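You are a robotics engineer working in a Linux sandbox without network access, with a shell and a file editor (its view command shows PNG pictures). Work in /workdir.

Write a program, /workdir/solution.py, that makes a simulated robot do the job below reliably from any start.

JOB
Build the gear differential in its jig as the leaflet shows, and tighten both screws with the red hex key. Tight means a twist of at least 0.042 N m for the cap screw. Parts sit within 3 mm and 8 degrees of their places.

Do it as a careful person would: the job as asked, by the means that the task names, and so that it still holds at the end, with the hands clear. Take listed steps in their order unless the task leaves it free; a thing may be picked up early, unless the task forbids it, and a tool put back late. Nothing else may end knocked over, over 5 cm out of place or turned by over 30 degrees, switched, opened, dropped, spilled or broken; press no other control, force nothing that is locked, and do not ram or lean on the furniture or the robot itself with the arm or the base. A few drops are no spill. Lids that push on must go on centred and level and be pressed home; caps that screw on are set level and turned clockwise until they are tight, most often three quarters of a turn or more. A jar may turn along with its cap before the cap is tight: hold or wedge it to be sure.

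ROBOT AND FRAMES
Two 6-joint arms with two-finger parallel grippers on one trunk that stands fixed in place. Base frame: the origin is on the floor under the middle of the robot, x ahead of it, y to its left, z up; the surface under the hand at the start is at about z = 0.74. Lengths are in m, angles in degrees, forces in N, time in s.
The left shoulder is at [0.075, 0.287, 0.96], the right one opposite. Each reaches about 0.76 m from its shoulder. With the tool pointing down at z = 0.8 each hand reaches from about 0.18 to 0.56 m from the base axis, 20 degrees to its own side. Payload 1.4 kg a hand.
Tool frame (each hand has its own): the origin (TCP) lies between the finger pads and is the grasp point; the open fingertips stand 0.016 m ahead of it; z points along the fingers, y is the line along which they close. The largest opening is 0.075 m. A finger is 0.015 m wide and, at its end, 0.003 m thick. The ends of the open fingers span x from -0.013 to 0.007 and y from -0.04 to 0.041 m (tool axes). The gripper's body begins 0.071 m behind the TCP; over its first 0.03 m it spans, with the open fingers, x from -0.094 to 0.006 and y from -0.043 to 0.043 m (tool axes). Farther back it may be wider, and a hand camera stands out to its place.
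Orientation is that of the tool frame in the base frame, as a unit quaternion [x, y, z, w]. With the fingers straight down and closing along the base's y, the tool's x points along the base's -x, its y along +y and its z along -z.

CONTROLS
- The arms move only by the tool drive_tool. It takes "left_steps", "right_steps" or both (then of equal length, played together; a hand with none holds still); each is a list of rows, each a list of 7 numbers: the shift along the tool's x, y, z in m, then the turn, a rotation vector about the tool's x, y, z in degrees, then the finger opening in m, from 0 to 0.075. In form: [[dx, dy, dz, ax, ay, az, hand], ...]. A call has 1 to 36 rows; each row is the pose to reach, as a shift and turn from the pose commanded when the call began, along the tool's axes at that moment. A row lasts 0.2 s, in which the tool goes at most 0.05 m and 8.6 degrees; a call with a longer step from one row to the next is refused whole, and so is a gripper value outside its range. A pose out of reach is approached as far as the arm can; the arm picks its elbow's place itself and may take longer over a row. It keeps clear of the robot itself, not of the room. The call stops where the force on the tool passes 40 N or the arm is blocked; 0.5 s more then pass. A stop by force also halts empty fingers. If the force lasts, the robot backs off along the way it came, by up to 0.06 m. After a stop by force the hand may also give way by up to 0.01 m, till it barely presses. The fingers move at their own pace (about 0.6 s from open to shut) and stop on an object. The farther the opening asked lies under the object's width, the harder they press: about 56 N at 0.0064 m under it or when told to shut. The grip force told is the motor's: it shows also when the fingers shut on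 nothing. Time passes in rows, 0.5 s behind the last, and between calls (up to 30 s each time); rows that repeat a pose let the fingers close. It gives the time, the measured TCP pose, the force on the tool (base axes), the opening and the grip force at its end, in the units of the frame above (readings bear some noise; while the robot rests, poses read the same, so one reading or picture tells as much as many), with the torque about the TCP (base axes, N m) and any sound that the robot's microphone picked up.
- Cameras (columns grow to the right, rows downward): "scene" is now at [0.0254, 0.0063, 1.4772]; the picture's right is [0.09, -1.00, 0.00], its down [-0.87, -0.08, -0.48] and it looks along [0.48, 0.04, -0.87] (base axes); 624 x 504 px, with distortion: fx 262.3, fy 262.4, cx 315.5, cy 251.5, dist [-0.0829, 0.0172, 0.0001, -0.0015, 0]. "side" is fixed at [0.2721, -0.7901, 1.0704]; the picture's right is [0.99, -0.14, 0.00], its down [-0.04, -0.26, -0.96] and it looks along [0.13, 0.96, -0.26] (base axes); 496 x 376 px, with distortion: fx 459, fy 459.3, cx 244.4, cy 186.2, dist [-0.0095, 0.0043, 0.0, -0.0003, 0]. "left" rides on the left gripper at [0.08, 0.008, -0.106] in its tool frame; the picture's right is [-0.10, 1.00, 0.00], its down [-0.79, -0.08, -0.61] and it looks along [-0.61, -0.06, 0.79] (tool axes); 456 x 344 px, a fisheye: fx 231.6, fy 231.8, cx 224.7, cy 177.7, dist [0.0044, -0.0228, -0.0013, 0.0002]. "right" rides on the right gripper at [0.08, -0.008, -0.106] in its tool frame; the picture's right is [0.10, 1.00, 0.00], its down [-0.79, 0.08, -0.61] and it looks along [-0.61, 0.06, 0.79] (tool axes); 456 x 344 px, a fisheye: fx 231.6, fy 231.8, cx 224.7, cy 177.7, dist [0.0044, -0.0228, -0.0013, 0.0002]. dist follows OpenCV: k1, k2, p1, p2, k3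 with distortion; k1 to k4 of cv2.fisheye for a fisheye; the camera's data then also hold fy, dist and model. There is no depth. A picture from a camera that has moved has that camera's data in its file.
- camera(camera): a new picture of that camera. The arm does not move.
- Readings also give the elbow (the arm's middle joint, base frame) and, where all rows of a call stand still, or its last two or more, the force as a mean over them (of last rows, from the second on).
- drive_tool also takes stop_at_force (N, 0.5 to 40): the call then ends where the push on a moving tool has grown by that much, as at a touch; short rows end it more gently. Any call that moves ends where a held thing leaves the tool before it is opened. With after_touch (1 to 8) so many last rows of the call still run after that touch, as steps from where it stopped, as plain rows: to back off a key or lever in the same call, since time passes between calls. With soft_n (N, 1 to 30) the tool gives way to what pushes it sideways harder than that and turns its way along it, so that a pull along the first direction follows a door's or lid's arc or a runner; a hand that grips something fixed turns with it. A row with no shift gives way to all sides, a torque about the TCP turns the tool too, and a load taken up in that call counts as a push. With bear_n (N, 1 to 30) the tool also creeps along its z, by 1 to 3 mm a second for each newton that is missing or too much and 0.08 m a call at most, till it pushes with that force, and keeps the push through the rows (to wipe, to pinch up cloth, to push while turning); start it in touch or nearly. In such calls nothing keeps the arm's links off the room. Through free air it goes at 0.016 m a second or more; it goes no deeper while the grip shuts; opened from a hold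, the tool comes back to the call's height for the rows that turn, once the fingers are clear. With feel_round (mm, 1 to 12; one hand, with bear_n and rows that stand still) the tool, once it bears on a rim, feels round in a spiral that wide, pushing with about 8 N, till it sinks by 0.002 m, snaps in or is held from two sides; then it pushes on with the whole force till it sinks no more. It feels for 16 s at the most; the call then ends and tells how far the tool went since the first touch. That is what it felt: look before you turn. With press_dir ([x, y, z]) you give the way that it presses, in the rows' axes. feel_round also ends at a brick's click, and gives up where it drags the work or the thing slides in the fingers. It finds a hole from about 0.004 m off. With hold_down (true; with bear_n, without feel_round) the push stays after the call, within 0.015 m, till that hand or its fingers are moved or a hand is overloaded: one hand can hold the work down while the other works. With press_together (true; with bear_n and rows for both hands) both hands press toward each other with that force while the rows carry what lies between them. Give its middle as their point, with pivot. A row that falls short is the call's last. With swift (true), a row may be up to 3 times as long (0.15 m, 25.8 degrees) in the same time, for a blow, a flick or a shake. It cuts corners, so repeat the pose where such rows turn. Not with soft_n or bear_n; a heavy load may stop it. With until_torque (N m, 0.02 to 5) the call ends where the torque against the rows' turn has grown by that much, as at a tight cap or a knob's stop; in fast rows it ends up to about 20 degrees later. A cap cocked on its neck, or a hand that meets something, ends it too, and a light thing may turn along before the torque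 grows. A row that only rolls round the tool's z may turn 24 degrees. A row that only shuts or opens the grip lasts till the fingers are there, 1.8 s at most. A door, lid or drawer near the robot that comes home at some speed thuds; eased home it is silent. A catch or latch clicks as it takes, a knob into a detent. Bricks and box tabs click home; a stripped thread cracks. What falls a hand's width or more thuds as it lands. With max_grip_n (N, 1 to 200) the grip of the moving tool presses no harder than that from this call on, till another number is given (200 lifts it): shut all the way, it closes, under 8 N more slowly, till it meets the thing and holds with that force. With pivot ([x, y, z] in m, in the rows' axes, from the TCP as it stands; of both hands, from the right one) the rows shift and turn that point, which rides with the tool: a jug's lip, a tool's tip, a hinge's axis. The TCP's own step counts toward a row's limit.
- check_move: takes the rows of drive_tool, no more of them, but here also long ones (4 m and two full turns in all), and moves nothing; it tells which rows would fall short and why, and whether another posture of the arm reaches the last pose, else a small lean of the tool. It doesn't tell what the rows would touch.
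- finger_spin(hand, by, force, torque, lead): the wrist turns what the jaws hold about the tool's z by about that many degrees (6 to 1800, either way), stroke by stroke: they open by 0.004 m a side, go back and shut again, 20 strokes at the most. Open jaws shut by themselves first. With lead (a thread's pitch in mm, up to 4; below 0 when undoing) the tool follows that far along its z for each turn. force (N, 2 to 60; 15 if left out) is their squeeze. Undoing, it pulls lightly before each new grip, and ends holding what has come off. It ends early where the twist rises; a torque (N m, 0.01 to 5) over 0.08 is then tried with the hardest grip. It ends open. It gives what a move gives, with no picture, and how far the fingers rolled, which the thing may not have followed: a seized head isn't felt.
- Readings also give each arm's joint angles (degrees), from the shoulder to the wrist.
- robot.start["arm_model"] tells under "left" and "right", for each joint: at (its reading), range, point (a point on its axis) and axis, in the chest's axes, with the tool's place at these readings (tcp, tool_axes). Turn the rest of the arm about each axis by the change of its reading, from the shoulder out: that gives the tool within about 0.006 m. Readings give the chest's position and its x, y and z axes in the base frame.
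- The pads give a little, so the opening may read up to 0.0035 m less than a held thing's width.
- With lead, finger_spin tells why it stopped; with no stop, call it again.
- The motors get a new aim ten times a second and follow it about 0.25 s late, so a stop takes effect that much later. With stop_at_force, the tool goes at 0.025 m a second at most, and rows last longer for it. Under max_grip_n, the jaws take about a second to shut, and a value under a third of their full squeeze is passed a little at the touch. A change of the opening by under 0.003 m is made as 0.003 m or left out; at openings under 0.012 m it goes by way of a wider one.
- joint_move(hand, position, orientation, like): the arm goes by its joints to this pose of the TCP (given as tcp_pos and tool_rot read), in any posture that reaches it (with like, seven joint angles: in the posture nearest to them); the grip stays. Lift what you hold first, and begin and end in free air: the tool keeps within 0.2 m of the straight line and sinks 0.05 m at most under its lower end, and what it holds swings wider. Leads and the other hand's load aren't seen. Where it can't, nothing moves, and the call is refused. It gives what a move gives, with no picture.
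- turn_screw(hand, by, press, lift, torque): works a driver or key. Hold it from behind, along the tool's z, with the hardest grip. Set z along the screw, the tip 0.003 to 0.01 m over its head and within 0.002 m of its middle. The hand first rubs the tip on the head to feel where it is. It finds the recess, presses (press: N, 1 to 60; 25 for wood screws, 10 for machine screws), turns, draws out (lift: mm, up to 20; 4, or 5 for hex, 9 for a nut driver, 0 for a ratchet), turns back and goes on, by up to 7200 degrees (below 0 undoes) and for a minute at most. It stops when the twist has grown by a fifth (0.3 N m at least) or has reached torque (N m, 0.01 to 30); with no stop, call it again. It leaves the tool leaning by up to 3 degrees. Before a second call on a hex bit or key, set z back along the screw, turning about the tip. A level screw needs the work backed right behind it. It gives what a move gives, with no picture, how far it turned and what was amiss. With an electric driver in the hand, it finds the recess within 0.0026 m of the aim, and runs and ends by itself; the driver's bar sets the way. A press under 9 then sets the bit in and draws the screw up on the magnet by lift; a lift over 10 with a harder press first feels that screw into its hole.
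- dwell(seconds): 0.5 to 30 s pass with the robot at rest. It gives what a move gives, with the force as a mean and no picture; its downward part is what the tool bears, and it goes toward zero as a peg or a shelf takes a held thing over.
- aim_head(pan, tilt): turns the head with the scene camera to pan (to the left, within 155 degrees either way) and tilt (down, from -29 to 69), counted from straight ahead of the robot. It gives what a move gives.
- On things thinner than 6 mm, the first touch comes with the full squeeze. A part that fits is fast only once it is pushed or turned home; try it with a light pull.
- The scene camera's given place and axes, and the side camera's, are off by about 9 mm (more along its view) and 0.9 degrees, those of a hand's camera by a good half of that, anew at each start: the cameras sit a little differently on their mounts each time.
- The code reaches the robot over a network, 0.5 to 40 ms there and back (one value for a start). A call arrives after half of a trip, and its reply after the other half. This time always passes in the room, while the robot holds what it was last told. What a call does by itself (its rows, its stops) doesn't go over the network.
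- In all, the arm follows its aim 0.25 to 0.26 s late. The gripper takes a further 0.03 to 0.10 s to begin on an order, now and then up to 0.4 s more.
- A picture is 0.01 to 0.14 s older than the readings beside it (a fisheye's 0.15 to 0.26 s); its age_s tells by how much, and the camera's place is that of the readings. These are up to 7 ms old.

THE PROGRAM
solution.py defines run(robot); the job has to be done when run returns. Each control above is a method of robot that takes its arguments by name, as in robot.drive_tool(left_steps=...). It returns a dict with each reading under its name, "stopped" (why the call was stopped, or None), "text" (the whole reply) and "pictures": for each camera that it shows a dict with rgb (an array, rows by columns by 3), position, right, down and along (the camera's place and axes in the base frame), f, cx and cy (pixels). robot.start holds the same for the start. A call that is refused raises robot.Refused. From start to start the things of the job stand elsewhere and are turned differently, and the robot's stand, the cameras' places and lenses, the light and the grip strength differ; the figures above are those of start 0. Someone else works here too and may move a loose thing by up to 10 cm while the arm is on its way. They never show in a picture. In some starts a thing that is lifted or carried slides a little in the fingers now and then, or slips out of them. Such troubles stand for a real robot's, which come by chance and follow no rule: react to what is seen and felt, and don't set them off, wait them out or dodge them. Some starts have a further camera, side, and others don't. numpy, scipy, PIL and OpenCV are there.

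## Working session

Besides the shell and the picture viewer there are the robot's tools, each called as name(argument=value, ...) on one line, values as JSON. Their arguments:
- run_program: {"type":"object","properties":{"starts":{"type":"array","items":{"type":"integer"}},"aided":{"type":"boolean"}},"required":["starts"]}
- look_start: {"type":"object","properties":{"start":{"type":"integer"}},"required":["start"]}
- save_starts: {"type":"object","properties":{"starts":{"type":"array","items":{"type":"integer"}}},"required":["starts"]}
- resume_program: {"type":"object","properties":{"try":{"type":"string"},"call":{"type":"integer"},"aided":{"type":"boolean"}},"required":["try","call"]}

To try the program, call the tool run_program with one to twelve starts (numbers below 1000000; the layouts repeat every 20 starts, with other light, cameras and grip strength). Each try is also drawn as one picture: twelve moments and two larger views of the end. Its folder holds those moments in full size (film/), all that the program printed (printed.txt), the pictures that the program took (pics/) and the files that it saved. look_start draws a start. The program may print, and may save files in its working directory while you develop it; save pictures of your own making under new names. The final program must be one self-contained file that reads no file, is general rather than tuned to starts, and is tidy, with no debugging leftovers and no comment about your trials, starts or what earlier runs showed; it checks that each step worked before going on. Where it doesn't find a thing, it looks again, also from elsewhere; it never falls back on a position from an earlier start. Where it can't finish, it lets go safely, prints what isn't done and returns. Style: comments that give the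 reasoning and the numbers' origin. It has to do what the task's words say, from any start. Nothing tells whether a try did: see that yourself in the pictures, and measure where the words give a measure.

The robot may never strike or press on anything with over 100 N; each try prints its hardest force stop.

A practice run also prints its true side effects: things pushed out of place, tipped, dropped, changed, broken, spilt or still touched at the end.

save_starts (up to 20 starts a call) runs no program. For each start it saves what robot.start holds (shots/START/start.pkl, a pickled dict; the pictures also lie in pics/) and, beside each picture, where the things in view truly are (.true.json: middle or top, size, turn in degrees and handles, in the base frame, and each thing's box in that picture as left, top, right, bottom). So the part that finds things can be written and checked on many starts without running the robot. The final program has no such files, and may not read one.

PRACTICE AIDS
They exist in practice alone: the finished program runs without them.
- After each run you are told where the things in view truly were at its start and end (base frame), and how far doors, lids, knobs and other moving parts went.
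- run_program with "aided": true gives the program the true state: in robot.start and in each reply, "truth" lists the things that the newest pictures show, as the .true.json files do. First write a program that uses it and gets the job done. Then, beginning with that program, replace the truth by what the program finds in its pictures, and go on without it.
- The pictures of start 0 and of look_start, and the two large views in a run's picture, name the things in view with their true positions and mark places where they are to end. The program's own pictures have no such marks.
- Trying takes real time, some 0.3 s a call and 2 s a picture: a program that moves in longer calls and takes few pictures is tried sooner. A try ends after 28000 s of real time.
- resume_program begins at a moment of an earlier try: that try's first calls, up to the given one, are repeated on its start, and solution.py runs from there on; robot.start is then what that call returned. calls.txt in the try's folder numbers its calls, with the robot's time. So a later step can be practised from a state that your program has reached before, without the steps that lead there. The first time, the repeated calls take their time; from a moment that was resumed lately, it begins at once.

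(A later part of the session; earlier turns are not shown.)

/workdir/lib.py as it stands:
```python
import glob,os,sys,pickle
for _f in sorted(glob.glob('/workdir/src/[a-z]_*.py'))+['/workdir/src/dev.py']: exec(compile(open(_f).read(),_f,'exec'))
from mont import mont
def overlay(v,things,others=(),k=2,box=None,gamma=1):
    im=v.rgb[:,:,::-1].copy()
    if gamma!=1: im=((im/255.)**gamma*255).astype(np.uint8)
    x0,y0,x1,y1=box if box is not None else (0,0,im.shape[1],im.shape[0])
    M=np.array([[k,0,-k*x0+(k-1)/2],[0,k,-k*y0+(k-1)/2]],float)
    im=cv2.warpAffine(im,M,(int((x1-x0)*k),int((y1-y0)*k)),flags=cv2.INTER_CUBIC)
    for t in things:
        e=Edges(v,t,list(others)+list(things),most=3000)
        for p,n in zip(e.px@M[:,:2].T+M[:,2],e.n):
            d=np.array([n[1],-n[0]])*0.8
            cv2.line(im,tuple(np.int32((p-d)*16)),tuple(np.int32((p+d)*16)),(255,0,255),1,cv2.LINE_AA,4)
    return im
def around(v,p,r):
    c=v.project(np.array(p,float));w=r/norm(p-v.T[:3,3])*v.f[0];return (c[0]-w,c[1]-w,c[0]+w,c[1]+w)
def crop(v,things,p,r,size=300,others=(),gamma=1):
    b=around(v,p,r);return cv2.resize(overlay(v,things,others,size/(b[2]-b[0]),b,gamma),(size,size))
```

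```bash
cd /workdir && cat src/k_fit.py src/l_key.py
```

```text
# ---------------------------------------------------------------------------- putting parts in

class Fit:
    """How a part sits on its base and gets there, in mm.

    `at` is its frame in the base's, `folds` the number of turns about its axis that are as good. It begins to
    engage at each of the `heights` over its seat, and is let go at `drop`, where the fingers would meet the case.
    `twist` (degrees) is how far it is wiggled if it does not go in, `push` (N) how hard it is pressed home.
    """

    def __init__(self, base, at, folds, heights, drop=0, twist=0, push=0):
        self.base, self.at, self.folds, self.twist, self.push = base, at, folds, twist * RAD, push
        self.heights, self.drop = np.array(heights) * MM, drop * MM


ROUND = 24  # folds that stand for any turn
FITS = {"case": Fit("jig", spot(0, 0, 28.5, 90), 2, [14.3], twist=5),
        "lower sun": Fit("case", spot(0, 0, -10.3), ROUND, [29.8], 24),
        "cross": Fit("case", spot(0, 0, 31.5, 45), 4, [8.8], 5.8, 5),
        "upper sun": Fit("case", spot(0, 0, 73.3) @ frame(R=rx(math.pi)), ROUND, [3], 1.5),
        "gasket": Fit("case", spot(0, 0, 38.3), 4, [5.7], 3),
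        "ring": Fit("case", spot(0, 0, 39.8), 4, [33.5, 4.2], twist=4),
        "first screw": Fit("ring", spot(PITCH / MM, 0, -2.3), ROUND, [9.5]),
        "second screw": Fit("ring", spot(PITCH / MM, 0, -2.3, 180), ROUND, [9.5]),
        "bearing": Fit("ring", spot(0, 0, 9.9), ROUND, [11.1], push=20),
        "cup": Fit("ring", spot(0, 0, 21.2), ROUND, [12.3], twist=35, push=15)}
GAP = 2.5 * MM  # a part is lined up this far over where it engages; heights are known to about a millimetre
# Where a part is offered, against the aim, while it does not go in: holes take it from about 0.5 mm off.
OFFERS = [np.zeros(3)] * 2 + [rz((a + 40 * r) * RAD) @ X * r * MM for r in (0.7, 1.4) for a in (0, 180, 60, 240, 120, 300)]


class Fitter(Handler):
    """Puts the parts in, and checks each."""

    def __init__(self, robot):
        super().__init__(robot)
        self.fits, self.done = dict(FITS), []

    def seat(self, name, fold=0):
        """A part's place on its base as that is known now. The base stands level."""
        fit, base = self.fits[name], self.things[self.fits[name].base]
        T = frame(base.centre(), rz(heading(base.T))) @ frame(-base.shape.mid)
        return T @ fit.at @ frame(R=rz(2 * math.pi * fold / fit.folds))

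    def headroom(self, name):
        """The height over its seat at which a part passes 15 mm over all that is built there."""
        seat = self.seat(name)
        top = max([TABLE] + [apply(t.T, t.shape.skin)[:, 2].max() for t in self.things.values()
                             if t.name in self.done and norm((t.centre() - seat[:3, 3])[:2]) < 0.06])
        return 0.015 + max(self.fits[name].heights[0] + GAP, top - lowest(self.things[name].at(seat)))

    def unsettle(self):
        """Allows for the case's play in the jig, a millimetre and two or three degrees, after it was touched."""
        for name in self.firm[len(MARKS):]:
            self.world.loosen(self.things[name], spread([0.5, 0.5, 0.05], [0.05, 0.05, 0.8]))

    def line_up(self, hand, goal, foot, allow, height=GAP):
        """Brings the tool to `height` over the pose goal(), on the arc along which touch_down will take it there.

        `foot` is the point of the held thing that has to be exact.
        """
        thing = self.world.held(hand)
        for _ in range(2):
            self.watch(hand)
            if hand.unsure:
                self.observe(hand, apply(thing.T, foot))
            point = apply(goal() @ self.load(hand)[1], foot)
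            way = hand.downward(point)
            hand.settle(lifted(goal(), way * height / way[2]), point + way * height / way[2], allow)

    def enter(self, hand, name, fold, height, floor):
        """Gets the held part started where it engages, at `height` over its seat, and takes it down to `floor`."""
        thing, fit = self.things[name], self.fits[name]
        foot = Z * (thing.shape.lo if thing.T[2, 2] > 0 else thing.shape.hi)
        allow = np.r_[0.3 * MM, 0.3 * MM, MM, RAD, RAD, (0.7 if 1 < fit.folds < ROUND else 3) * RAD]

        def goal(up):
            return lifted(self.seat(name, fold) @ inv(self.load(hand)[1]), offer + up * Z)

        def over():
            return thing.T[2, 3] - self.seat(name)[2, 3]

        for count, offer in enumerate(OFFERS):
            hand.slide(goal(height + GAP + 0.002), 0.008, count == 0)
            hand.unsure |= count in (1, 8)
            self.line_up(hand, lambda: goal(height), foot, allow)
            print("   hover", count, (gap(thing.T, self.seat(name, fold)) * SC).round(1), end="")  #dev
            hand.touch_down(apply(thing.T, foot), over() - height + 0.0015, 1.5)
            print(" touch", (gap(thing.T, self.seat(name, fold)) * SC).round(1), end="")  #dev
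            hand.slide(goal(floor - 0.001), 0.003, False)
            print(" down", (gap(thing.T, self.seat(name, fold)) * SC).round(1), hand.force)  #dev
            for start, end in ((0, 1), (1, 0), (0, -1), (-1, 0)) if fit.twist else ():
                if over() > floor + 0.0018:
                    hand.press_round(goal(floor), apply(thing.T, foot), start * fit.twist, end * fit.twist, 3)
                    print("   twist", (gap(thing.T, self.seat(name, fold)) * SC).round(1), hand.force)  #dev
            self.unsettle()
            if over() < floor + 0.0018:
                return
        hand.withdraw(lifted(hand.tool(), 0.01))
        raise Trouble(f"the {name} does not go in")

    def insert(self, hand, name, fold):
        thing, fit = self.things[name], self.fits[name]
        self.travel(hand, lifted(self.seat(name, fold) @ inv(self.load(hand)[1]), self.headroom(name)))
        self.watch(hand, True)
        for height in fit.heights:
            self.enter(hand, name, fold, height, max(fit.drop, height - 0.006))
        # Folds are alike, so the part's axes are now counted like its base's; a round part keeps its own.
        seat = self.seat(name)
        seat = turned(seat, seat[:3, 3], (heading(thing.T) - heading(seat)) * (fit.folds == ROUND))
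        if fit.heights[-1] - 0.006 > fit.drop:
            hand.slide(lifted(hand.tool(), (seat - thing.T)[:3, 3] + (fit.drop - 0.001) * Z), 0.004, False)
        print("   home", (gap(thing.T, seat) * SC).round(1), hand.force)  #dev
        if fit.push:
            hand.touch_down(thing.centre(), 0, fit.push)
            print("   pushed", (gap(thing.T, seat) * SC).round(1), hand.force)  #dev
            hand.touch_down(thing.centre(), 0, 0)
        self.unsettle()
        self.let_go(hand, seat, spread([0.6, 0.6, 0.3], [0.3, 0.3, 1.5]), max(0.03, self.headroom(name) - fit.drop))

    def inspect(self, hand, name):
        """Looks from two sides at a part that has been put in, and raises Trouble if it is seen to be amiss."""
        thing, seat = self.things[name], self.seat(name)
        point, slope = thing.centre(), 20 if name == "lower sun" else 40
        views = sum((self.behold(hand, point, bearing(hand, point) + turn, slope, 0.18, thing) for turn in (-45, 45)), [])
        scene, best = [t for t in self.things.values() if t is not thing], (0, None, None)
        for up in np.r_[0, 0.004:self.fits[name].heights[0] + GAP:0.005]:
            trial = thing.at(lifted(thing.T, up))
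            score, cov = fit_thing(trial, views, scene, spread([1.5, 1.5, 2], [5, 5, 3]))
            print("   inspect %.0f: %.2f" % (up * 1e3, score), (gap(trial.T, thing.T) * SC).round(1))  #dev
            best = max(best, (score + 0.05 * (up == 0), trial, cov), key=lambda fit: fit[0])
            if best[0] > 0.5:
                break
        score, trial, cov = best
        dev_thing(self, name, "placed")  #dev
        if score < 0.3:
            # It can't be made out here; unless it turns up on the table, the fingers' word has to do.
            try:
                self.hunt(name)
            except Trouble:
                self.world.put(thing, spread(0.6, 1))
                return
            raise Trouble(f"the {name} has fallen off")
        off = trial.centre() - apply(seat, thing.shape.mid)
        if abs(off[2]) > 0.0024 or norm(off[:2]) > 0.0035 or HOLDS[name].tilt(trial.T) > 8:
            self.world.put(trial, cov + spread(0.5, 1))
            raise Trouble(f"the {name} does not sit right")

    def fetch(self, name):
        """Takes a part so that it can be put in. Returns the hand and the fold of the seat.

        A part that lies awkwardly is first stood up on a free spot, unless it would hardly stay standing.
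        """
        fit, hold = self.fits[name], HOLDS[name]
        for rounds_left in (3, 2, 1, 0):
            thing = self.study(name)
            seats = [lifted(self.seat(name, fold), fit.drop) for fold in range(fit.folds)]
            plan = self.plan(thing, self.placing(seats, self.headroom(name) - fit.drop))
            awkward = plan is None or hold.sway and hold.tilt(thing.T) > 15 and abs(plan.grip[2, 2]) < math.cos(27 * RAD)
            detour = self.plan(thing, self.resting(thing)) if awkward and rounds_left and name != "key" else None
            if detour:
                self.take(thing, detour)
                self.set_down(detour.hand, detour.place)
                self.tried.pop()
            elif plan:
                self.take(thing, plan)
                return plan.hand, [seat is plan.place for seat in seats].index(True)
            else:
                break
        raise Trouble(f"no grip on the {name}")

    def put_in(self, name):
        hand, fold = self.fetch(name)
        self.insert(hand, name, fold)
        self.inspect(hand, name)
        if name in ("case", "ring"):
            self.firm.append(name)


# ---------------------------------------------------------------------------- tightening, and the whole job

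SCREWS = ("first screw", "second screw")
SCREW_RUN = 4.5 * MM  # from the start of its thread to tight
THREAD = 0.7 * MM / (2 * math.pi)  # advance per radian
SOCKET = 2.7 * MM  # how deep the key sinks into a head
SIXTH = 60 * RAD  # the key fits again after this turn
# The wrist gives by a degree for each 0.175 N m, and that lag is read more surely than the torque. This much of
# it, twice running, is three times the twist that is asked for and far less than the thread bears.
TIGHT = 0.8 * RAD


class Builder(Fitter):
    """Tightens the screws with the key, and runs the job."""

    def head(self, name):
        """The top of a screw that stands on the start of its thread."""
        return apply(self.seat(name), SHAPES["screw"].hi * Z)

    def sweep(self, hand, grip, name, careful=False):
        """The longest run of headings, as (low, high), over which a hand can hold the key on a screw."""
        key, top, fine = self.things["key"], self.head(name), []
        for angle in np.arange(0, 360, 5) * RAD:
            low, high = (hand.joints_for(frame(top + up * Z, rz(angle)) @ grip, 4 * RAD) for up in (-0.008, 0.008))
            fine.append(low is not None and high is not None and abs(low[4]) < 60 * RAD and (
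                not careful or self.room(hand, low, None, (key, inv(grip)), (name, "ring", "case", "gasket"), 0.007) > 0.005))
        length, last = max((len(list(itertools.takewhile(bool, (fine * 2)[i:i + 72]))), i) for i in range(72))
        return last * 5 * RAD, (last + length - 1) * 5 * RAD

    def fetch_key(self):
        """Takes the key with the lean that gives the longest strokes on both screws. Returns the hand."""
        key, rated = self.study("key"), {}
        if "key" not in self.fits:
            board = self.things["flange board"]
            self.fits["key"] = Fit(board.name, spot(*KEY_TUBE, 7.9) @ frame(R=rz(heading(key.T) - heading(board.T))), 1, [35.5], 10)
        if key.T[2, 2] < 0.7:
            self.put_in("key")
            key = self.study("key")
        home = lifted(self.seat("key"), self.fits["key"].drop)

        def uses(hand, grip):
            way = hand, *grip[2, :3].round(3)
            if way not in rated:
                sixths = [(high - low - 4 * RAD) // SIXTH for low, high in (self.sweep(hand, grip, name) for name in SCREWS)]
                rated[way] = sum(2.5 / n for n in sixths) if min(sixths) > 0 else math.inf
            cost = rated[way] + self.strain(hand, home @ grip, lifted(home @ grip, 0.045))
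            return [(cost, home)] * int(cost < math.inf)

        plan = self.plan(key, uses)
        if plan is None:
            raise Trouble("no grip on the key reaches the screws")
        self.take(key, plan)
        return plan.hand

    def key_hand(self):
        return self.world.grips["key"][0] if "key" in self.world.grips else None

    def tighten(self, name):
        """Runs a screw down with strokes of the key, lifting it and turning back between them, until it is tight."""
        hand = self.key_hand() or self.fetch_key()
        key, screw, top = self.things["key"], self.things[name], self.head(name)
        low, high = self.sweep(hand, inv(self.load(hand)[1]), name, True)
        if high - low < SIXTH:
            raise Trouble(f"there is no room to turn the {name}")
        print("sweep", name, hand.name, round(low / RAD), round(high / RAD))  #dev
        aim, phase, misses, strained, lags, total = apply(screw.T, SHAPES["screw"].hi * Z), high, 0, 0, [], 0
        allow = np.r_[0.25 * MM, 0.25 * MM, 0.7 * MM, RAD, RAD, 2.5 * RAD]

        def pose(angle, point):
            return frame(point, rz(angle)) @ inv(self.load(hand)[1])

        self.park(self.other(hand))
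        self.travel(hand, pose((low + high) / 2, top + 0.035 * Z) if hand.joints_for(pose((low + high) / 2, top + 0.035 * Z)) is not None
                    else pose((low + high) / 2, top + 0.008 * Z))
        self.watch(hand)
        hand.slide(pose((low + high) / 2, top + 0.008 * Z), 0.01)
        self.observe(hand, top + 0.03 * Z)
        angle = (low + high) / 2
        for count in range(150):
            start, offer = high - (high - phase) % SIXTH, aim + OFFERS[max(0, misses - 2) % len(OFFERS)]
            hand.glide(hand.follow(pose(a, offer + 0.006 * Z) for a in np.linspace(angle, start, 30)), 0.04)
            hand.unsure |= misses % 8 == 7
            self.line_up(hand, lambda: pose(start, offer), np.zeros(3), allow, 2 * MM)
            print(" stroke %d miss %d start %.0f" % (count, misses, start / RAD), "aim", ((aim - self.head(name)) * 1e3).round(1), "hover", ((key.T[:3, 3] - offer) * 1e3).round(1), end="")  #dev
            hand.touch_down(key.T[:3, 3], key.T[2, 3] - aim[2], 3)
            print(" touch", ((key.T[:3, 3] - offer) * 1e3).round(1))  #dev
            angle, step, inside, fresh = start, 20 * RAD, False, []
            while angle > low + RAD and strained < 2:
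                step = min(step, angle - low)
                if inside:
                    hand.press_round(pose(angle, offer - SOCKET * Z), offer - SOCKET * Z, 0, -step, 5)
                else:
                    angle += wrap(heading(key.T) - angle)
                    hand.press_round(hand.tool(), key.T[:3, 3], 0, -step, 3)
                angle -= step
                off, lag = key.T[:3, 3] - offer, wrap(heading(key.T) - angle)
                inside = off[2] < -0.6 * SOCKET and norm(off[:2]) < 2.5 * MM
                usual = [old for a, old in lags if abs(a - angle) < 15 * RAD]
                excess = lag - (min(np.median(usual), RAD) if len(usual) > 2 else 0.3 * RAD)
                fresh += [(angle, lag)] * int(inside)
                strained = strained + 1 if excess > TIGHT and inside else 0
                total += step * inside
                aim = aim - THREAD * step * inside * Z
                print("    %4.0f" % (angle / RAD), (off * 1e3).round(1), "lag %.2f ex %.2f" % (lag / RAD, excess / RAD), "in" * int(inside), "total %.0f" % (total / RAD), hand.force, hand.torque)  #dev
                step = (40 if inside and excess < TIGHT / 2 else 20) * RAD
                if not inside and norm(off[:2]) > 1.8 * MM:
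                    break
            lags += fresh
            # The twist is taken off before the key is drawn, or it would lift the case with it.
            angle += wrap(heading(key.T) - angle)
            phase = angle + (8 * RAD if strained else RAD) if inside else angle - 20 * RAD
            hand.press_round(hand.tool(), key.T[:3, 3], 0, 2.5 * RAD, 0)
            self.unsettle()
            if inside:
                self.watch(hand)
                dev_screw(self, name)  #dev
                aim = np.r_[key.T[:2, 3], (aim[2] + key.T[2, 3] + SOCKET) / 2]
                screw.T = lifted(screw.T, aim - apply(screw.T, SHAPES["screw"].hi * Z))
            misses = 0 if inside else misses + 1
            for _ in range(3):
                if key.T[2, 3] < aim[2] + 0.0035:
                    hand.slide(lifted(hand.tool(), aim[2] + 0.006 - key.T[2, 3]), 0.004, False)
            if strained >= 2:
                hand.withdraw(lifted(hand.tool(), 0.03))
                return
            if misses > 24 or total > 2.5 * SCREW_RUN / THREAD:
                break
        raise Trouble(f"the {name} does not get tight")

    def return_key(self):
        hand = self.key_hand()
        if hand:
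            self.insert(hand, "key", 0)
            self.inspect(hand, "key")
        else:
            self.put_in("key")

    def recover(self):
        """After a mishap: forgets what is lost, gets the hands clear, and puts down what is held but the key."""
        for hand in self.hands:
            thing = self.world.held(hand)
            if thing and not hand.hold.has(hand.opening):
                self.last_seen[thing.name] = thing.centre()
                self.world.forget(thing.name)
                hand.grip(hand.hold.eased)
            if not hand.exact:
                hand.resync()
            if hand.tool()[2, 3] < 0.93:
                hand.withdraw(lifted(hand.tool(), 0.04) if self.world.held(hand) else backed(hand.tool(), 0.04))
        self.unsettle()
        for hand in self.hands:
            if self.world.held(hand) and hand is not self.key_hand():
                self.put_aside(hand)

    def attempt(self, step, *arguments):
        self.tried = []
        for count in range(5):
            try:
                if count:
                    self.recover()
                return step(*arguments)
            except Trouble as trouble:
                print(f"{trouble}; trying again")
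        raise Trouble("five attempts failed")

    def build(self):
        if self.table is None:
            self.take_stock()
            dev_mark(self, "stock")  #dev
        names = list(FITS)
        steps = ([(name, self.put_in, name) for name in names[:8]] + [(name + " tight", self.tighten, name) for name in SCREWS]
                 + [("key back", self.return_key)] + [(name, self.put_in, name) for name in names[8:]])
        for title, *step in steps:
            if title not in self.done:
                self.attempt(*step)
                self.done.append(title)
                dev_mark(self, title)  #dev
        for hand in self.hands:
            self.park(hand)


def run(robot):
    builder = Builder(robot)
    try:
        builder.build()
    except Trouble as trouble:
        print(f"Not done: {trouble}")
```

```bash
cd /workdir && cat src/dev.py go.py build.sh; cat t26.py; cat ks.sh pr.sh
```

```text
import pickle as _pk, time as _tm, os as _os, io as _io
np.set_printoptions(precision=3,suppress=True,linewidth=170)
SC=np.array([1e3,1e3,1e3,57.3,57.3,57.3])
_out=None
def print(*a,**k):
    global _out
    import builtins,sys
    if __name__=='lib' or __name__=='__main__' and 'robot_link' not in sys.argv[0]: return builtins.print(*a,**k)
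    if _out is None: _out=open('out.txt','w')
    builtins.print(*a,file=_out,flush=True)
class Rec:
    """dev only: logs calls"""
    def __init__(s,robot):
        s.r=robot;s.start=robot.start;s.Refused=robot.Refused;s.f=open('log.pkl','wb');s.n=0;s.tag=None;s.truth={};s.t=0
        s.put('start',{},robot.start)
    def put(s,name,k,r):
        r=dict(r);s.t=r.get('t',s.t)
        if r.get('truth'):
            s.last_truth=r['truth']
            for n in {t['name'] for t in r['truth']}:
                new=[t for t in r['truth'] if t['name']==n]
                old=[o for o in s.truth.get(n,[]) if all(norm(np.array(o['centre'])-t['centre'])>.006 for t in new)]
                s.truth[n]=(new+old)[:2 if n in('sun gear','cap screw') else 1]
        if r.get('pictures'): r['pictures']={c:{**p,'rgb':cv2.imencode('.png',p['rgb'])[1]} for c,p in r['pictures'].items() if c=='scene' or name=='start'}
        _pk.dump((name,k,r,s.tag),s.f);s.f.flush()
    def __getattr__(s,name):
        def f(**k):
            try: r=getattr(s.r,name)(**k)
            except s.Refused as e:
                print('REFUSED',name,e);raise
            s.n+=1;s.put(name,k,r)
            if name in('finger_spin','turn_screw') or r.get('stopped') or 'bear_n' in k or 'sound' in r.get('text','') or 'out of reach' in r.get('text',''):
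                print('  [%d %s] %s | %s'%(s.n,name,(r.get('stopped') or '')[:110],' ; '.join(l for l in r['text'].split('\n') if not l.startswith(('left_','right_','chest','head pan','stopped','t:','truth')))[:200]))
            return r
        return f
def load_log(d):
    L=[];f=open(d+'/log.pkl','rb')
    while True:
        try: e=_pk.load(f)
        except EOFError: break
        for p in (e[2].get('pictures') or {}).values(): p['rgb']=cv2.imdecode(p['rgb'],1)
        L.append(e)
    return L
def rpose(r,h): return frame(r[h+'_tcp_pos'],Rotation.from_quat(r[h+'_tool_rot']).as_matrix())
def down(p,yaw=0,pitch=0,side=0): return frame(p,rz(yaw*RAD)@rx(side*RAD)@ry((180-pitch)*RAD))
class _P(_pk.Pickler):
    def persistent_id(s,o):
        if isinstance(o,type) and globals().get(o.__name__) is o and o.__module__ not in('builtins',) and not o.__module__.startswith(('scipy','numpy')): return 'c:'+o.__name__
        if isinstance(o,Rec): return 'robot'
        if isinstance(o,Shape):
            for k,v in SHAPES.items():
                if v is o: return 's:'+k
    def reducer_override(s,o):
        if type(o).__name__ in globals() and globals()[type(o).__name__] is type(o) and hasattr(o,'__dict__') and not type(o).__module__.startswith(('scipy','numpy')):
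            d=dict(o.__dict__)
            if 'cache' in d: d['cache']={}
            return (_blank_proxy,(type(o),),d)
        return NotImplemented
import copyreg as _cr
_blank_proxy=object.__new__
def dev_dump(o,f): _P(open(f,'wb')).dump(o)
def dev_load(f,robot=None):
    class U(_pk.Unpickler):
        def persistent_load(s,p): return robot if p=='robot' else SHAPES[p[2:]] if p[0]=='s' else globals()[p[2:]]
    return U(open(f,'rb')).load()
_t0=_tm.time()
def dev_mark(cell,name):
    cell.ncalls=cell.robot.n;cell.seen_truth=cell.robot.truth
    dev_dump(cell,'cp_%s.pkl'%name.replace(' ','_'))
    import resource
    print('=== CHECKPOINT',name,'call',cell.robot.n,'t',cell.robot.t,'real %.0f cpu %.0f MB %d'%(_tm.time()-_t0,_tm.process_time(),resource.getrusage(0).ru_maxrss/1024))
def dev_resume(robot,run,name):
    c=dev_load('/workdir/runs/%s/cp_%s.pkl'%(run,name.replace(' ','_')),robot);robot.n=c.ncalls;robot.truth=c.seen_truth
    return c
def dev_look(cell,hand,view,wanted):
    n=cell.robot.n;o=[]
    for k,v in view.scores.items():
        if v is None: continue
        f=view.last[k];o.append('%s %.2f'%(k,v)+(' %s v%.1f m%.0f'%((f[0]*SC).round(1),f[1],f[2]) if any(t.name==k for t in wanted) or f[2]>25 else ''))
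    print(' look',n,hand.name,'|'.join(o),'' if view.steady else 'UNSTEADY')
    _os.makedirs('v',exist_ok=True);held=cell.world.held(hand)
    dev_dump((view,[t.at(t.T.copy()) for t in cell.things.values()],[t.name for t in wanted]+([held.name] if held else []),hand.tool()),'v/%04d.pkl'%n)
TRUE_NAME={'key':'red hex key','case':'differential case','gasket':'gasket','bearing':'hub bearing','ring':'ring gear','cross':'planet cross','sun':'sun gear','cup':'drive cup','screw':'cap screw'}
def dev_off(cell):
    j=cell.robot.truth.get('differential jig');J=cell.things['jig'].T
    if not j: return np.eye(4)
    return frame([*j[0]['centre'][:2],TABLE],rz((j[0]['yaw']+90)*RAD))@inv(J)
def dev_thing(cell,name,tag):
    t=cell.things[name];T=dev_off(cell)@t.T;c=apply(T,t.shape.mid);ts=cell.robot.truth.get(TRUE_NAME[KIND[name]],[])
    o='  THING %s %s %s tilt %.0f yaw %.0f'%(name,tag,(c*1e3).round(1),math.acos(np.clip(T[2,2],-1,1))/RAD,math.atan2(T[1,0],T[0,0])/RAD)
    if ts:
        u=min(ts,key=lambda u:norm(u['centre']-c));d=(u['centre']-c)*1e3
        o+=' | truth %s tilt %d yaw %d'%(d.round(1),u['tilt'],u['yaw'])+' BAD'*int(norm(d)>3.5 or abs(u['tilt']-math.acos(np.clip(T[2,2],-1,1))/RAD)>6)
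    print(o)
def dev_plan(thing,found):
    cost,hand,hold,grip,opening,place=found
    print("plan",thing.name,hand.name,round(cost,2),(hand.joints_for(thing.T@grip,0)/RAD).round(0),(hand.joints_for(place@grip,0)/RAD).round(0),round(opening,3),"lean %.0f"%(math.acos(min(1,abs(grip[2,2])))/RAD),(apply(inv(grip),hold.point)*1e3).round(1),'to',(place[:3,3]*1e3).round(),'tilt %.0f'%hold.tilt(place))
def dev_screw(cell,name):
    p=cell.head(name);o=[t for t in getattr(cell.robot,'last_truth',[]) if t['name']=='red hex key' or t['name']=='cap screw' and norm(np.array(t['centre'][:2])-apply(dev_off(cell),p)[:2])<.01]
    if o: print('    truth',[(t['name'][:3],t['centre'][2],t['yaw'],t['tilt']) for t in o])
_run=run
def run(robot):
    import traceback
    try: _run(Rec(robot))
    except Exception: print(traceback.format_exc());raise
#!/bin/bash
# build.sh exp.py : dev build ; build.sh : final build
cd /workdir
if [ -n "$1" ]; then cat src/[a-z]_*.py src/dev.py "$@" > solution.py
else cat src/[a-z]_*.py | grep -v '#dev' > solution.py; fi
python3 -m py_compile solution.py
# kinematic mock of the whole job, vision stubbed
import lib
from t23 import *
import types,builtins,traceback,time as _tm
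G=lib.__dict__
class Mock:
    class Refused(Exception): pass
    def __init__(s,c):
        s.c=c;s.q={h.name:h.q.copy() for h in c.hands};s.cmd={h.name:h.chain.fk(h.q) for h in c.hands};s.op={h.name:.075 for h in c.hands};s.n=0;s.t=0;s.pics=0;s.truth={}
    def reply(s):
        r={'stopped':None,'text':''};s.n+=1
        for h in s.c.hands:
            T=h.chain.fk(s.q[h.name]);n=h.name
            r.update({n+'_tcp_pos':T[:3,3],n+'_tool_rot':Rotation.from_matrix(T[:3,:3]).as_quat(),n+'_joint angles':h.chain.reading(s.q[n]),n+'_ft_force':[0,0,0],n+'_wrist_torque':[0,0,0],n+'_opening':s.op[n]})
        return r
    def go(s,h,T):
        q=h.chain.ik(T)
        if q is None: return False
        ok=(q>=h.chain.lo-1e-3).all() and (q<=h.chain.hi+1e-3).all()
        b=h.BAND*.85;s.q[h.name]=np.clip(s.q[h.name],q-b,q+b);return ok
    def joint_move(s,hand,position,like,orientation):
        s.cmd[hand]=frame(position,Rotation.from_quat(orientation).as_matrix());s.t+=1;return s.reply()
    def drive_tool(s,**k):
        ok=True
        for h in s.c.hands:
            rows=k.get(h.name+'_steps')
            if rows:
                assert len(rows)<=36
                for r in rows:
                    T=s.cmd[h.name]@frame(r[:3],rot(np.array(r[3:6])*RAD));ok&=s.go(h,T)
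                s.cmd[h.name]=T;s.op[h.name]=rows[-1][6] or h.hold.width-.001;s.t+=.2*len(rows)+.5
        r=s.reply()
        if not ok: r['text']='out of reach'
        return r
class V:
    steady=True;cache={}
    def __init__(s,c): s.scores={n:.6 for n in c.things}
def run1(s,verbose):
    c=cell(s)
    if len(c.things)<14: return builtins.print('incomplete',len(c.things))
    m=c.robot=c.left.robot=c.right.robot=Mock(c);c.table=np.array([[.1,-.6],[.8,-.6],[.8,.6],[.1,.6]])
    G['Hand'].STIFFNESS=1e9
    if G['SOCKET']: G['SOCKET']=0.;_pr=G['Hand'].press_round;G['Hand'].press_round=lambda h,T,p,a,b,f:_pr(h,lifted(T,-f*.0003),p,a,b,f)
    def look(hand,*w): m.pics+=1;return V(c)
    c.look=look;c.seek=lambda names,*a:{n:1 for n in names}
    c.world.measure=lambda *a:.6;G['slid']=lambda *a:None;G['fit_thing']=lambda t,v,sc,cov,*a:(.6,cov)
    V.usable=lambda *a:False;V.project=lambda *a:0
    def pr(*a,**k):
        t=' '.join(map(str,a))
        if verbose or t.startswith(('plan','sweep','route','glide')) or 'trying' in t or 'hover 1' in t: builtins.print(t[:200],flush=True)
        if t.startswith('sweep') and verbose: builtins.print((c.right.band/RAD).round(2),(c.right.q/RAD).round())
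        if t.startswith('     ') and verbose: builtins.print((c.right.q/RAD).round(2))
        if t.startswith(' stroke'): G['TIGHT']=.8*RAD if int(t.split()[1])<4 else -9
    G['print']=pr;G['dev_thing']=lambda *a:None
    G['dev_mark']=lambda c,n:builtins.print('== %s calls %d pics %d t %.0f cpu %.0f'%(n,m.n,m.pics,m.t,_tm.process_time()),flush=True)
    _b=c.behold
    def behold(hand,point,course,slope,d,*w,**k):
        try: return _b(hand,point,course,slope,d,*w,**k)
        finally:
            if k: builtins.print('behold',hand.name,round(course),(hand.q/RAD).round(),(c.other(hand).q/RAD).round(),getattr(c,'dbg',0))
    c.behold=behold
    try: c.build()
    except Exception: traceback.print_exc()
for s in sys.argv[1:]:
    builtins.print('#### layout',s);run1(int(s.rstrip('v')),s.endswith('v'))
awk '/CHECKPOINT second screw/{f=1} f' runs/$1/out.txt | grep -vE "settle|^ look|spot|pose |watch.*[^P]$|route" | sed -E 's/\[[^]]*\] \[[^]]*\]$//; s/ +/ /g; s/ ex -?[0-9.]+//; s/ total [0-9]+//' | tr '\n' ' ' | sed 's/ stroke /\n#/g; s/hover \[[^]]*\]//g; s/lag //g; s/  */ /g' | cut -c1-${W:-330}
#!/bin/bash
# pr.sh [run] : printed.txt without landmark scores
R=$(ls -d /workdir/runs/$1* | tail -1); echo $R
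sed -E 's/(jig|gear board|flange board) [0-9.]+(\||$)//g; s/  +/ /g' $R/out.txt | cut -c1-${W:-260}
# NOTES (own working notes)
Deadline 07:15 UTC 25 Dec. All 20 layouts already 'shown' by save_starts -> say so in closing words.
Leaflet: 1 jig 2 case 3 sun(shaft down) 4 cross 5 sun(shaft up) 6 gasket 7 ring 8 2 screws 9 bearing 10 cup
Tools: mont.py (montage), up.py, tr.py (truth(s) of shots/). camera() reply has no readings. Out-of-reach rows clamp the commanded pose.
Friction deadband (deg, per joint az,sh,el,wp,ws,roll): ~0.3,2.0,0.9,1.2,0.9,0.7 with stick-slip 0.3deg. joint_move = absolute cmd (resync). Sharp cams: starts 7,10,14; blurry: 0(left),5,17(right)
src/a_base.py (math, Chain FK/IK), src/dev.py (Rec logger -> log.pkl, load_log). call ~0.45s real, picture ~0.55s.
Pictures right after a move are STALE (arm still moving): need ~0.4-0.5 s extra hold/dwell. Link-vs-motor backlash only ~+-0.1deg. Pulses (1 row, amp 1.4-2x band, from centred cmd) give 0.1-0.5deg steps (slope ~0.45); azimuth needs static edge drive. Dither leaves 0.1-0.5deg.
```

```bash
cd /workdir && cat t31.py; cat t23.py; cat t27.py; cat t32.py
```

```text
from lib import *
import pickle,re
st=load_log('runs/033_start64')[0][2];arm=Arm(st,'left');ch=arm.chain
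P=pickle.load(open('runs/034_start64/probe.pkl','rb'))
B=[];OK=[]
for A,T,t in P:
    if 'every row' in t: OK.append(T);continue
    m=re.search(r"short: row 2 \(row 2: the arm would meet the robot's body; short by ([0-9.]+) m",t)
    if m: B.append(lifted(T,unit([.07,0,.06])*float(m[1])))
print(len(B),len(OK))
from scipy.optimize import least_squares
def sd(p,xf,zt):
    d=np.stack([p[...,0]-xf,p[...,2]-zt],-1);return norm(np.maximum(d,0),axis=-1)+np.minimum(d.max(-1),0)
def pts(T):
    q=ch.ik(T);l=ch.links(q)[1]
    return [apply(t.T,t.shape.skin) for t in arm.body(T,SHAPES['open'])]+[np.r_[np.linspace(l[2],l[3],6),np.linspace(l[3],l[4],3)]]
PB=[pts(T) for T in B];PO=[pts(T) for T in OK]
def dist(p,xf,zt):
    return np.array([sd(s,xf,zt).min() for s in p[:3]]+[np.hypot(*np.concatenate(p[:3])[:,:2].T).min(),np.hypot(*p[3][:,:2].T).min(),np.hypot(*(np.concatenate(p[:3])[:,:2]-[.06,.3]).T).min()])
for xf,zt in ((.15,.80),(.15,.82),(.13,.82),(.13,.8),(.16,.82),(.16,.84),(.14,.84)):
    D=np.array([dist(p,xf,zt) for p in PB]);O=np.array([dist(p,xf,zt) for p in PO])
    m=D[:,:3].min(1);print(xf,zt,np.percentile(m,[5,25,50,75,95,100]).round(3),'ok',np.percentile(O[:,:3].min(1),[0,5,25,50]).round(3))
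D=np.array([dist(p,.15,.82) for p in PB])
for T,d in sorted(zip(B,D),key=lambda z:-z[1][:3].min())[:110:3]: print((T[:3,3]*1e3).round().astype(int),(ch.ik(T)/RAD).round().astype(int),(d*1e3).round().astype(int))
print('sharp')
def sb(p,xf,zt): return min(np.maximum(s[:,0]-xf,s[:,2]-zt).min() for s in p[:3])
for xf,zt in ((.17,.865),(.175,.87),(.175,.865),(.18,.87),(.18,.875),(.185,.875)):
    m=np.array([sb(p,xf,zt) for p in PB]);o=np.array([sb(p,xf,zt) for p in PO]);post=np.array([np.hypot(*(np.concatenate(p[:3])[:,:2]-[.06,.3]).T).min() for p in PB])
    print(xf,zt,np.percentile(m[post>.065],[25,50,75,90,100]).round(3),'lost',(o<0).mean().round(2))
from ds import *
from lib import _tm
from tr import truth
class R:
    pass
def cell(s):
    r=R();r.start=pickle.load(open('shots/%d/start.pkl'%s,'rb'));c=Builder(r)
    for h in c.hands: h.q=h.joints_for(pointing([.25,math.copysign(.42,h.chain.base[1]),.98]))
    k=[i for i,x in enumerate(RUNS) if int(x[-2:])%20==s];T=truth(s)
    if k: T=dataset(RUNS[k[0]])[0]
    ns={v:k for k,v in TRUE_NAME.items()}
    for t in T:
        if 'leaflet' in t['name']: c.walls=[Thing('leaflet',Shape([Block("white", [(x, y, z) for z, front in ((0, -5), (280, 110)) for x, y in ((front, -220), (220, -220), (220, 220), (front, 220))])],20),frame([t['centre'][0]-.096,t['centre'][1],TABLE],rz((t['yaw']+90)*RAD)))]
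        for m in MARKS:
            if m in t['name']: c.world.put(Thing(m,SHAPES[m],frame([*t['centre'][:2],TABLE],rz((t['yaw']+90)*RAD))),spread(1,1))
    if k: al=dev_load('/tmp/found%d.pkl'%k[0])
    else: al=[Thing(ns[t['name']],SHAPES[ns[t['name']]],frame(t['centre'],rz(t['yaw']*RAD)@rx(t['tilt']*RAD))@frame(-SHAPES[ns[t['name']]].mid)) for t in T if t['name'] in ns]
    for th in sorted(al,key=lambda t:-t.T[2,2]):
        n=[n for n in KIND if KIND[n]==th.name and n not in c.things]
        if th.name=='sun' and th.T[2,2]<-.5: n=n[-1:]
        c.world.put(Thing(n[0],th.shape,th.T),spread(1,1))
    return c
if __name__=='__main__':
  for s in map(int,sys.argv[1:]):
    c=cell(s)
    if 'jig' not in c.things: continue
    o=[]
    for name,fit in FITS.items():
        t0=_tm.time()
        if name in c.things:
            th=c.things[name];seats=[lifted(c.seat(name,f),fit.drop) for f in range(fit.folds)]
            f=c.plan(th,c.placing(seats,c.headroom(name)-fit.drop))
            o.append('%s/%d '%(name[:7],math.acos(np.clip(th.T[2,2],-1,1))/RAD)+('NONE' if f is None else '%s%.1f L%d%s'%(f[1].name[0],f[0],round(math.acos(min(1,abs(f[2][2,2])))/RAD),'*'*int(norm(apply(inv(f[2]),HOLDS[name].point)-[0,0,.016-HOLDS[name].past])>1e-4)))+' %.0fs'%(_tm.time()-t0))
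        c.world.put(Thing(name,SHAPES[KIND[name]],c.seat(name)),spread(1,1));c.done.append(name)
    print(s,(c.things['jig'].T[:2,3]*1e3).round(),' | '.join(o),flush=True)
# kinematic mock with rendered hand pictures: python3 t27.py LAYOUT [event:name ...]  events: slide drop move
import lib
from t23 import *
import builtins,traceback,time as _tm
G=lib.__dict__
class Mock:
    class Refused(Exception): pass
    def __init__(s,n,events):
        s.w=w=cell(n);s.start=w.robot.start;s.ev=events;s.rng=np.random.default_rng(n);s.H={h.name:h for h in w.hands}
        for h in w.hands: h.fix[:6]=s.rng.normal(0,.02,6);h.read(s.start)
        s.cmd={h.name:h.chain.fk(h.q) for h in w.hands};s.n=s.t=s.pics=0;s.truth={};s.held={};s.rays={};s.turn=0
    def reply(s):
        r={'stopped':None,'text':''};s.n+=1
        for n,h in s.H.items():
            T=h.chain.fk(h.q)
            r.update({n+'_tcp_pos':T[:3,3],n+'_tool_rot':Rotation.from_matrix(T[:3,:3]).as_quat(),n+'_joint angles':h.chain.reading(h.q),n+'_ft_force':[0,0,0],n+'_wrist_torque':[0,0,0],n+'_opening':h.opening})
        return r
    def aim_head(s,**k): return s.reply()
    dwell=aim_head
    def camera(s,camera):
        p=dict(s.start['pictures'][camera]);s.pics+=1
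        if camera!='scene':
            h=s.H[camera];v=View(p);v.T=np.eye(4)
            if camera not in s.rays: s.rays[camera]=v.rays(np.stack(np.meshgrid(np.arange(456),np.arange(260)),-1).reshape(-1,2))
            T=h.tool()@h.eye();im=np.zeros((344,456,3),np.float32)
            im[:260]=trace(s.w.world.scene(h)+s.w.walls,T[:3,3],s.rays[camera]@T[:3,:3].T)[1].reshape(260,456,3)
            p['rgb']=(cv2.GaussianBlur(im,(0,0),.9)+s.rng.normal(0,1.5,im.shape)).clip(0,255).astype(np.uint8)
        return {'pictures':{camera:p}}
    def joint_move(s,hand,position,like,orientation):
        s.cmd[hand]=frame(position,Rotation.from_quat(orientation).as_matrix());s.t+=1;return s.reply()
    def land(s,t,xy=None):
        if xy is not None: t.T=lifted(t.T,np.r_[xy-t.centre()[:2],0])
        z=TABLE+.0078*any(s.w.things[m].distance(np.r_[t.centre()[:2],TABLE+.004])<0 for m in MARKS[1:]);t.T=lifted(t.T,z-lowest(t))
    def jaws(s,h,o):
        n=h.name;W=s.w
        if o==0 and n not in s.held:
            p=apply(h.tool(),[0,0,.008]);t=min((t for t in W.things.values() if t.name in HOLDS),key=lambda t:norm(apply(t.T,HOLDS[t.name].point)-p))
            if norm(apply(t.T,HOLDS[t.name].point)-p)<.016: s.held[n]=[t,inv(h.tool())@t.T,0];o=HOLDS[t.name].width-.001
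        elif o==0: return
        elif n in s.held:
            t=s.held.pop(n)[0];hold=HOLDS[t.name]
            for nm in FITS:
                S=W.seat(nm)
                if KIND[nm]==KIND[t.name] and norm(S[:2,3]-t.T[:2,3])<.003 and S[2,2]*t.T[2,2]>.9:
                    builtins.print('MOCK seated',t.name,'as',nm,(gap(t.T,S)*SC).round(1));t.T=turned(S,S[:3,3],heading(t.T)-heading(S));break
            else:
                if t.name=='key': t.T=lifted(t.T,-.01)
                else:
                    if hold.tilt(t.T)<hold.sway+4: t.T=frame(t.T[:3,3],rz(heading(t.T))@hold.upright)
                    s.land(t)
        if abs(o-h.opening)>1e-5: h.opening,h.fingers=o,finger_shape(o)
    def drive_tool(s,**k):
        ok=True
        for n,h in s.H.items():
            rows=k.get(n+'_steps')
            if not rows: continue
            assert len(rows)<=36
            for r in rows:
                T=s.cmd[n]@frame(r[:3],rot(np.array(r[3:6])*RAD));q=h.chain.ik(T)
                if q is None or (q<h.chain.lo-1e-3).any() or (q>h.chain.hi+1e-3).any(): ok=False;continue
                h.q=np.clip(h.q,q-h.BAND*.85,q+h.BAND*.85)
            s.cmd[n]=T;s.t+=.2*len(rows)+.5
            if n in s.held:
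                e=s.held[n];t=e[0];e[2]+=1
                if e[2]==2 and 'slide:'+t.name in s.ev:
                    s.ev.remove('slide:'+t.name);e[1]=frame([.0015,0,.002],ry(6*RAD))@e[1];builtins.print('MOCK slide',t.name)
                t.T=h.tool()@e[1]
                if e[2]==2 and 'drop:'+t.name in s.ev:
                    s.ev.remove('drop:'+t.name);del s.held[n];h.opening=0.;h.fingers=finger_shape(0);builtins.print('MOCK drop',t.name)
                    t.T=frame(t.T[:3,3],rz(s.rng.uniform(0,6))@rx({'sun':72,'screw':84,'cup':90,'case':88,'key':90}.get(KIND[t.name],0)*RAD)@rz(0 if t.name!='key' else 0));s.land(t,s.w.free_spots(t.name)[0][:2])
            elif rows[-1][6]<.075:
                for e in [e for e in s.ev if e.startswith('move:')]:
                    t=s.w.things[e[5:]]
                    if norm(t.centre()-h.tool()[:3,3])<.07 and s.w.done_==e[5:]:
                        s.ev.remove(e);s.land(t,s.w.free_spots(t.name)[0][:2]);builtins.print('MOCK move',t.name,t.centre())
            if 'max_grip_n' in k or rows[-1][6]>0: s.jaws(h,rows[-1][6])
        r=s.reply()
        if not ok: r['text']='out of reach'
        return r
m=Mock(int(sys.argv[1]),[e.replace('_',' ') for e in sys.argv[2:]]);W=m.w;W.table=np.array([[.12,-.65],[.85,-.65],[.85,.65],[.12,.65]])
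G['level']=lambda *a:None;G['furniture']=lambda v:(W.table,[W.things[n].at(W.things[n].T.copy()) for n in MARKS],W.walls)
G['Hand'].STIFFNESS=1e9;G['SOCKET']=0.;_pr=G['Hand'].press_round;G['Hand'].press_round=lambda h,T,p,a,b,f:_pr(h,lifted(T,-f*.0004),p,a,b,f)
def pr(*a,**k):
    t=' '.join(map(str,a));builtins.print(t[:200],flush=True)
    if t.startswith(' stroke'): G['TIGHT']=.8*RAD if int(t.split()[1])<2 else -9
G['print']=pr;G['dev_look']=lambda *a:None
def thing(c,n,tag): builtins.print('THING',n,tag,min(((gap(c.things[n].T@frame(t.shape.mid),t.T@frame(t.shape.mid))*SC).round(1) for t in W.things.values() if KIND[t.name]==KIND[n]),key=lambda g:norm(g[:3])))
G['dev_thing']=thing
def mark(c,n):
    L=['stock']+list(FITS)+[0];W.done_=L[L.index(n)+1] if n in L else 'bearing' if n=='key back' else 0
    builtins.print('== %s calls %d pics %d t %.0f cpu %.0f'%(n,m.n,m.pics,m.t,_tm.process_time()),flush=True)
G['dev_mark']=mark;W.done_=0
G['run'](m)
from t23 import *
for s in range(20):
    c=cell(s)
    if 'key' not in c.things or 'jig' not in c.things: print(s,'-');continue
    for name in list(FITS)[:8]: c.world.put(Thing(name,SHAPES[KIND[name]],c.seat(name)),spread(1,1))
    key=c.things['key'];o=''
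    for h in c.hands:
        o+=' | '+h.name[0]
        for lean in (-45,-30,-15,0,15,30,45,60):
            ok=any(c.strain(h,key.T@HOLDS['key'].grip(t,lean),lifted(key.T@HOLDS['key'].grip(t,lean),.045))<9 for t in (0,180))
            g=HOLDS['key'].grip(0,lean)
            if ok: o+=' %d:%s'%(lean,'/'.join('%d'%round((b-a)/RAD) for a,b in (c.sweep(h,g,n) for n in SCREWS)))
    print(s,(c.things['jig'].T[:2,3]*1e3).round().astype(int),(key.T[:2,3]*1e3).round().astype(int),o,flush=True)
```

```bash
cd /workdir && ls runs | tail -30; for r in runs/033*; do echo $r; grep -E "CHECKPOINT|trying again|Not done" $r/out.txt | cut -c1-130; done
```

```text
020_start1
021_start1
022_start1
023_start1
024_start1
025_start1
026_start1
027_start1
028_start1
029_start1
030_start1
031_start41
031_start42
031_start44
031_start47
031_start52
032_start61
032_start62
032_start64
032_start66
032_start67
032_start72
033_start61
033_start62
033_start64
033_start66
033_start67
033_start72
034_start64
035_start64
runs/033_start61
=== CHECKPOINT stock call 29 t 59.9 real 154 cpu 52 MB 278
=== CHECKPOINT case call 80 t 173.4 real 314 cpu 60 MB 278
=== CHECKPOINT lower sun call 139 t 267.4 real 480 cpu 68 MB 278
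=== CHECKPOINT cross call 195 t 352.9 real 621 cpu 81 MB 278
=== CHECKPOINT upper sun call 253 t 444.4 real 750 cpu 90 MB 278
=== CHECKPOINT gasket call 292 t 516.6 real 846 cpu 101 MB 278
=== CHECKPOINT ring call 348 t 609.5 real 981 cpu 112 MB 278
=== CHECKPOINT first screw call 409 t 715.9 real 1117 cpu 121 MB 278
the second screw does not sit right; trying again
the second screw does not sit right; trying again
=== CHECKPOINT second screw call 616 t 1044.4 real 1758 cpu 148 MB 278
the first screw does not get tight; trying again
the first screw does not get tight; trying again
the first screw does not get tight; trying again
there is no room to turn the first screw; trying again
there is no room to turn the first screw; trying again
Not done: five attempts failed
runs/033_start62
=== CHECKPOINT stock call 29 t 57.1 real 148 cpu 35 MB 293
=== CHECKPOINT case call 77 t 162.6 real 305 cpu 44 MB 293
=== CHECKPOINT lower sun call 117 t 223.6 real 413 cpu 49 MB 293
=== CHECKPOINT cross call 178 t 320.3 real 575 cpu 56 MB 293
=== CHECKPOINT upper sun call 224 t 395.6 real 694 cpu 64 MB 293
=== CHECKPOINT gasket call 275 t 477.7 real 812 cpu 73 MB 293
=== CHECKPOINT ring call 339 t 573.4 real 990 cpu 85 MB 293
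=== CHECKPOINT first screw call 381 t 647.0 real 1100 cpu 91 MB 293
the second screw does not sit right; trying again
the second screw is no longer where it was; trying again
the grip on the second screw failed; trying again
the grip on the second screw failed; trying again
no grip on the second screw; trying again
Not done: five attempts failed
runs/033_start64
=== CHECKPOINT stock call 29 t 60.0 real 155 cpu 39 MB 292
=== CHECKPOINT case call 115 t 225.7 real 430 cpu 54 MB 292
=== CHECKPOINT lower sun call 215 t 436.0 real 902 cpu 96 MB 372
=== CHECKPOINT cross call 323 t 657.5 real 1179 cpu 133 MB 372
=== CHECKPOINT upper sun call 421 t 859.6 real 1426 cpu 169 MB 372
=== CHECKPOINT gasket call 527 t 1077.9 real 1744 cpu 204 MB 372
=== CHECKPOINT ring call 1013 t 1850.1 real 3081 cpu 283 MB 372
=== CHECKPOINT first screw call 1122 t 2072.8 real 3379 cpu 326 MB 382
stopped in row 4 (right hand): the force on the tool passed its limit at 40 N (the readings are from after the stop); the commande
stopped in row 3 (right hand): the force on the tool passed its limit at 40 N (the readings are from after the stop); the commande
the second screw does not sit right; trying again
the grip on the second screw failed; trying again
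the second screw was not found; trying again
Not done: five attempts failed
runs/033_start66
=== CHECKPOINT stock call 28 t 54.4 real 146 cpu 44 MB 293
=== CHECKPOINT case call 94 t 210.9 real 396 cpu 61 MB 293
=== CHECKPOINT lower sun call 129 t 267.1 real 495 cpu 67 MB 293
=== CHECKPOINT cross call 176 t 338.6 real 617 cpu 72 MB 293
=== CHECKPOINT upper sun call 230 t 426.4 real 766 cpu 82 MB 293
the gasket does not sit right; trying again
=== CHECKPOINT gasket call 351 t 619.1 real 1052 cpu 104 MB 293
stopped in row 6 (left hand): the held thing left the tool; the commanded pose is now the measured one; trying again
=== CHECKPOINT ring call 473 t 827.4 real 1342 cpu 133 MB 293
=== CHECKPOINT first screw call 511 t 886.1 real 1429 cpu 139 MB 293
=== CHECKPOINT second screw call 693 t 1150.9 real 2026 cpu 151 MB 293
the first screw does not get tight; trying again
there is no room to turn the first screw; trying again
there is no room to turn the first screw; trying again
there is no room to turn the first screw; trying again
there is no room to turn the first screw; trying again
Not done: five attempts failed
runs/033_start67
=== CHECKPOINT stock call 29 t 56.4 real 146 cpu 36 MB 293
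the left arm fell short; trying again
the left arm fell short; trying again
the left arm fell short; trying again
the left arm fell short; trying again
the left arm fell short; trying again
Not done: five attempts failed
runs/033_start72
=== CHECKPOINT stock call 29 t 55.7 real 135 cpu 35 MB 293
=== CHECKPOINT case call 71 t 154.3 real 271 cpu 43 MB 293
=== CHECKPOINT lower sun call 113 t 231.1 real 409 cpu 50 MB 293
the left arm fell short; trying again
the left arm fell short; trying again
the left arm fell short; trying again
the left arm fell short; trying again
the left arm fell short; trying again
Not done: five attempts failed
```

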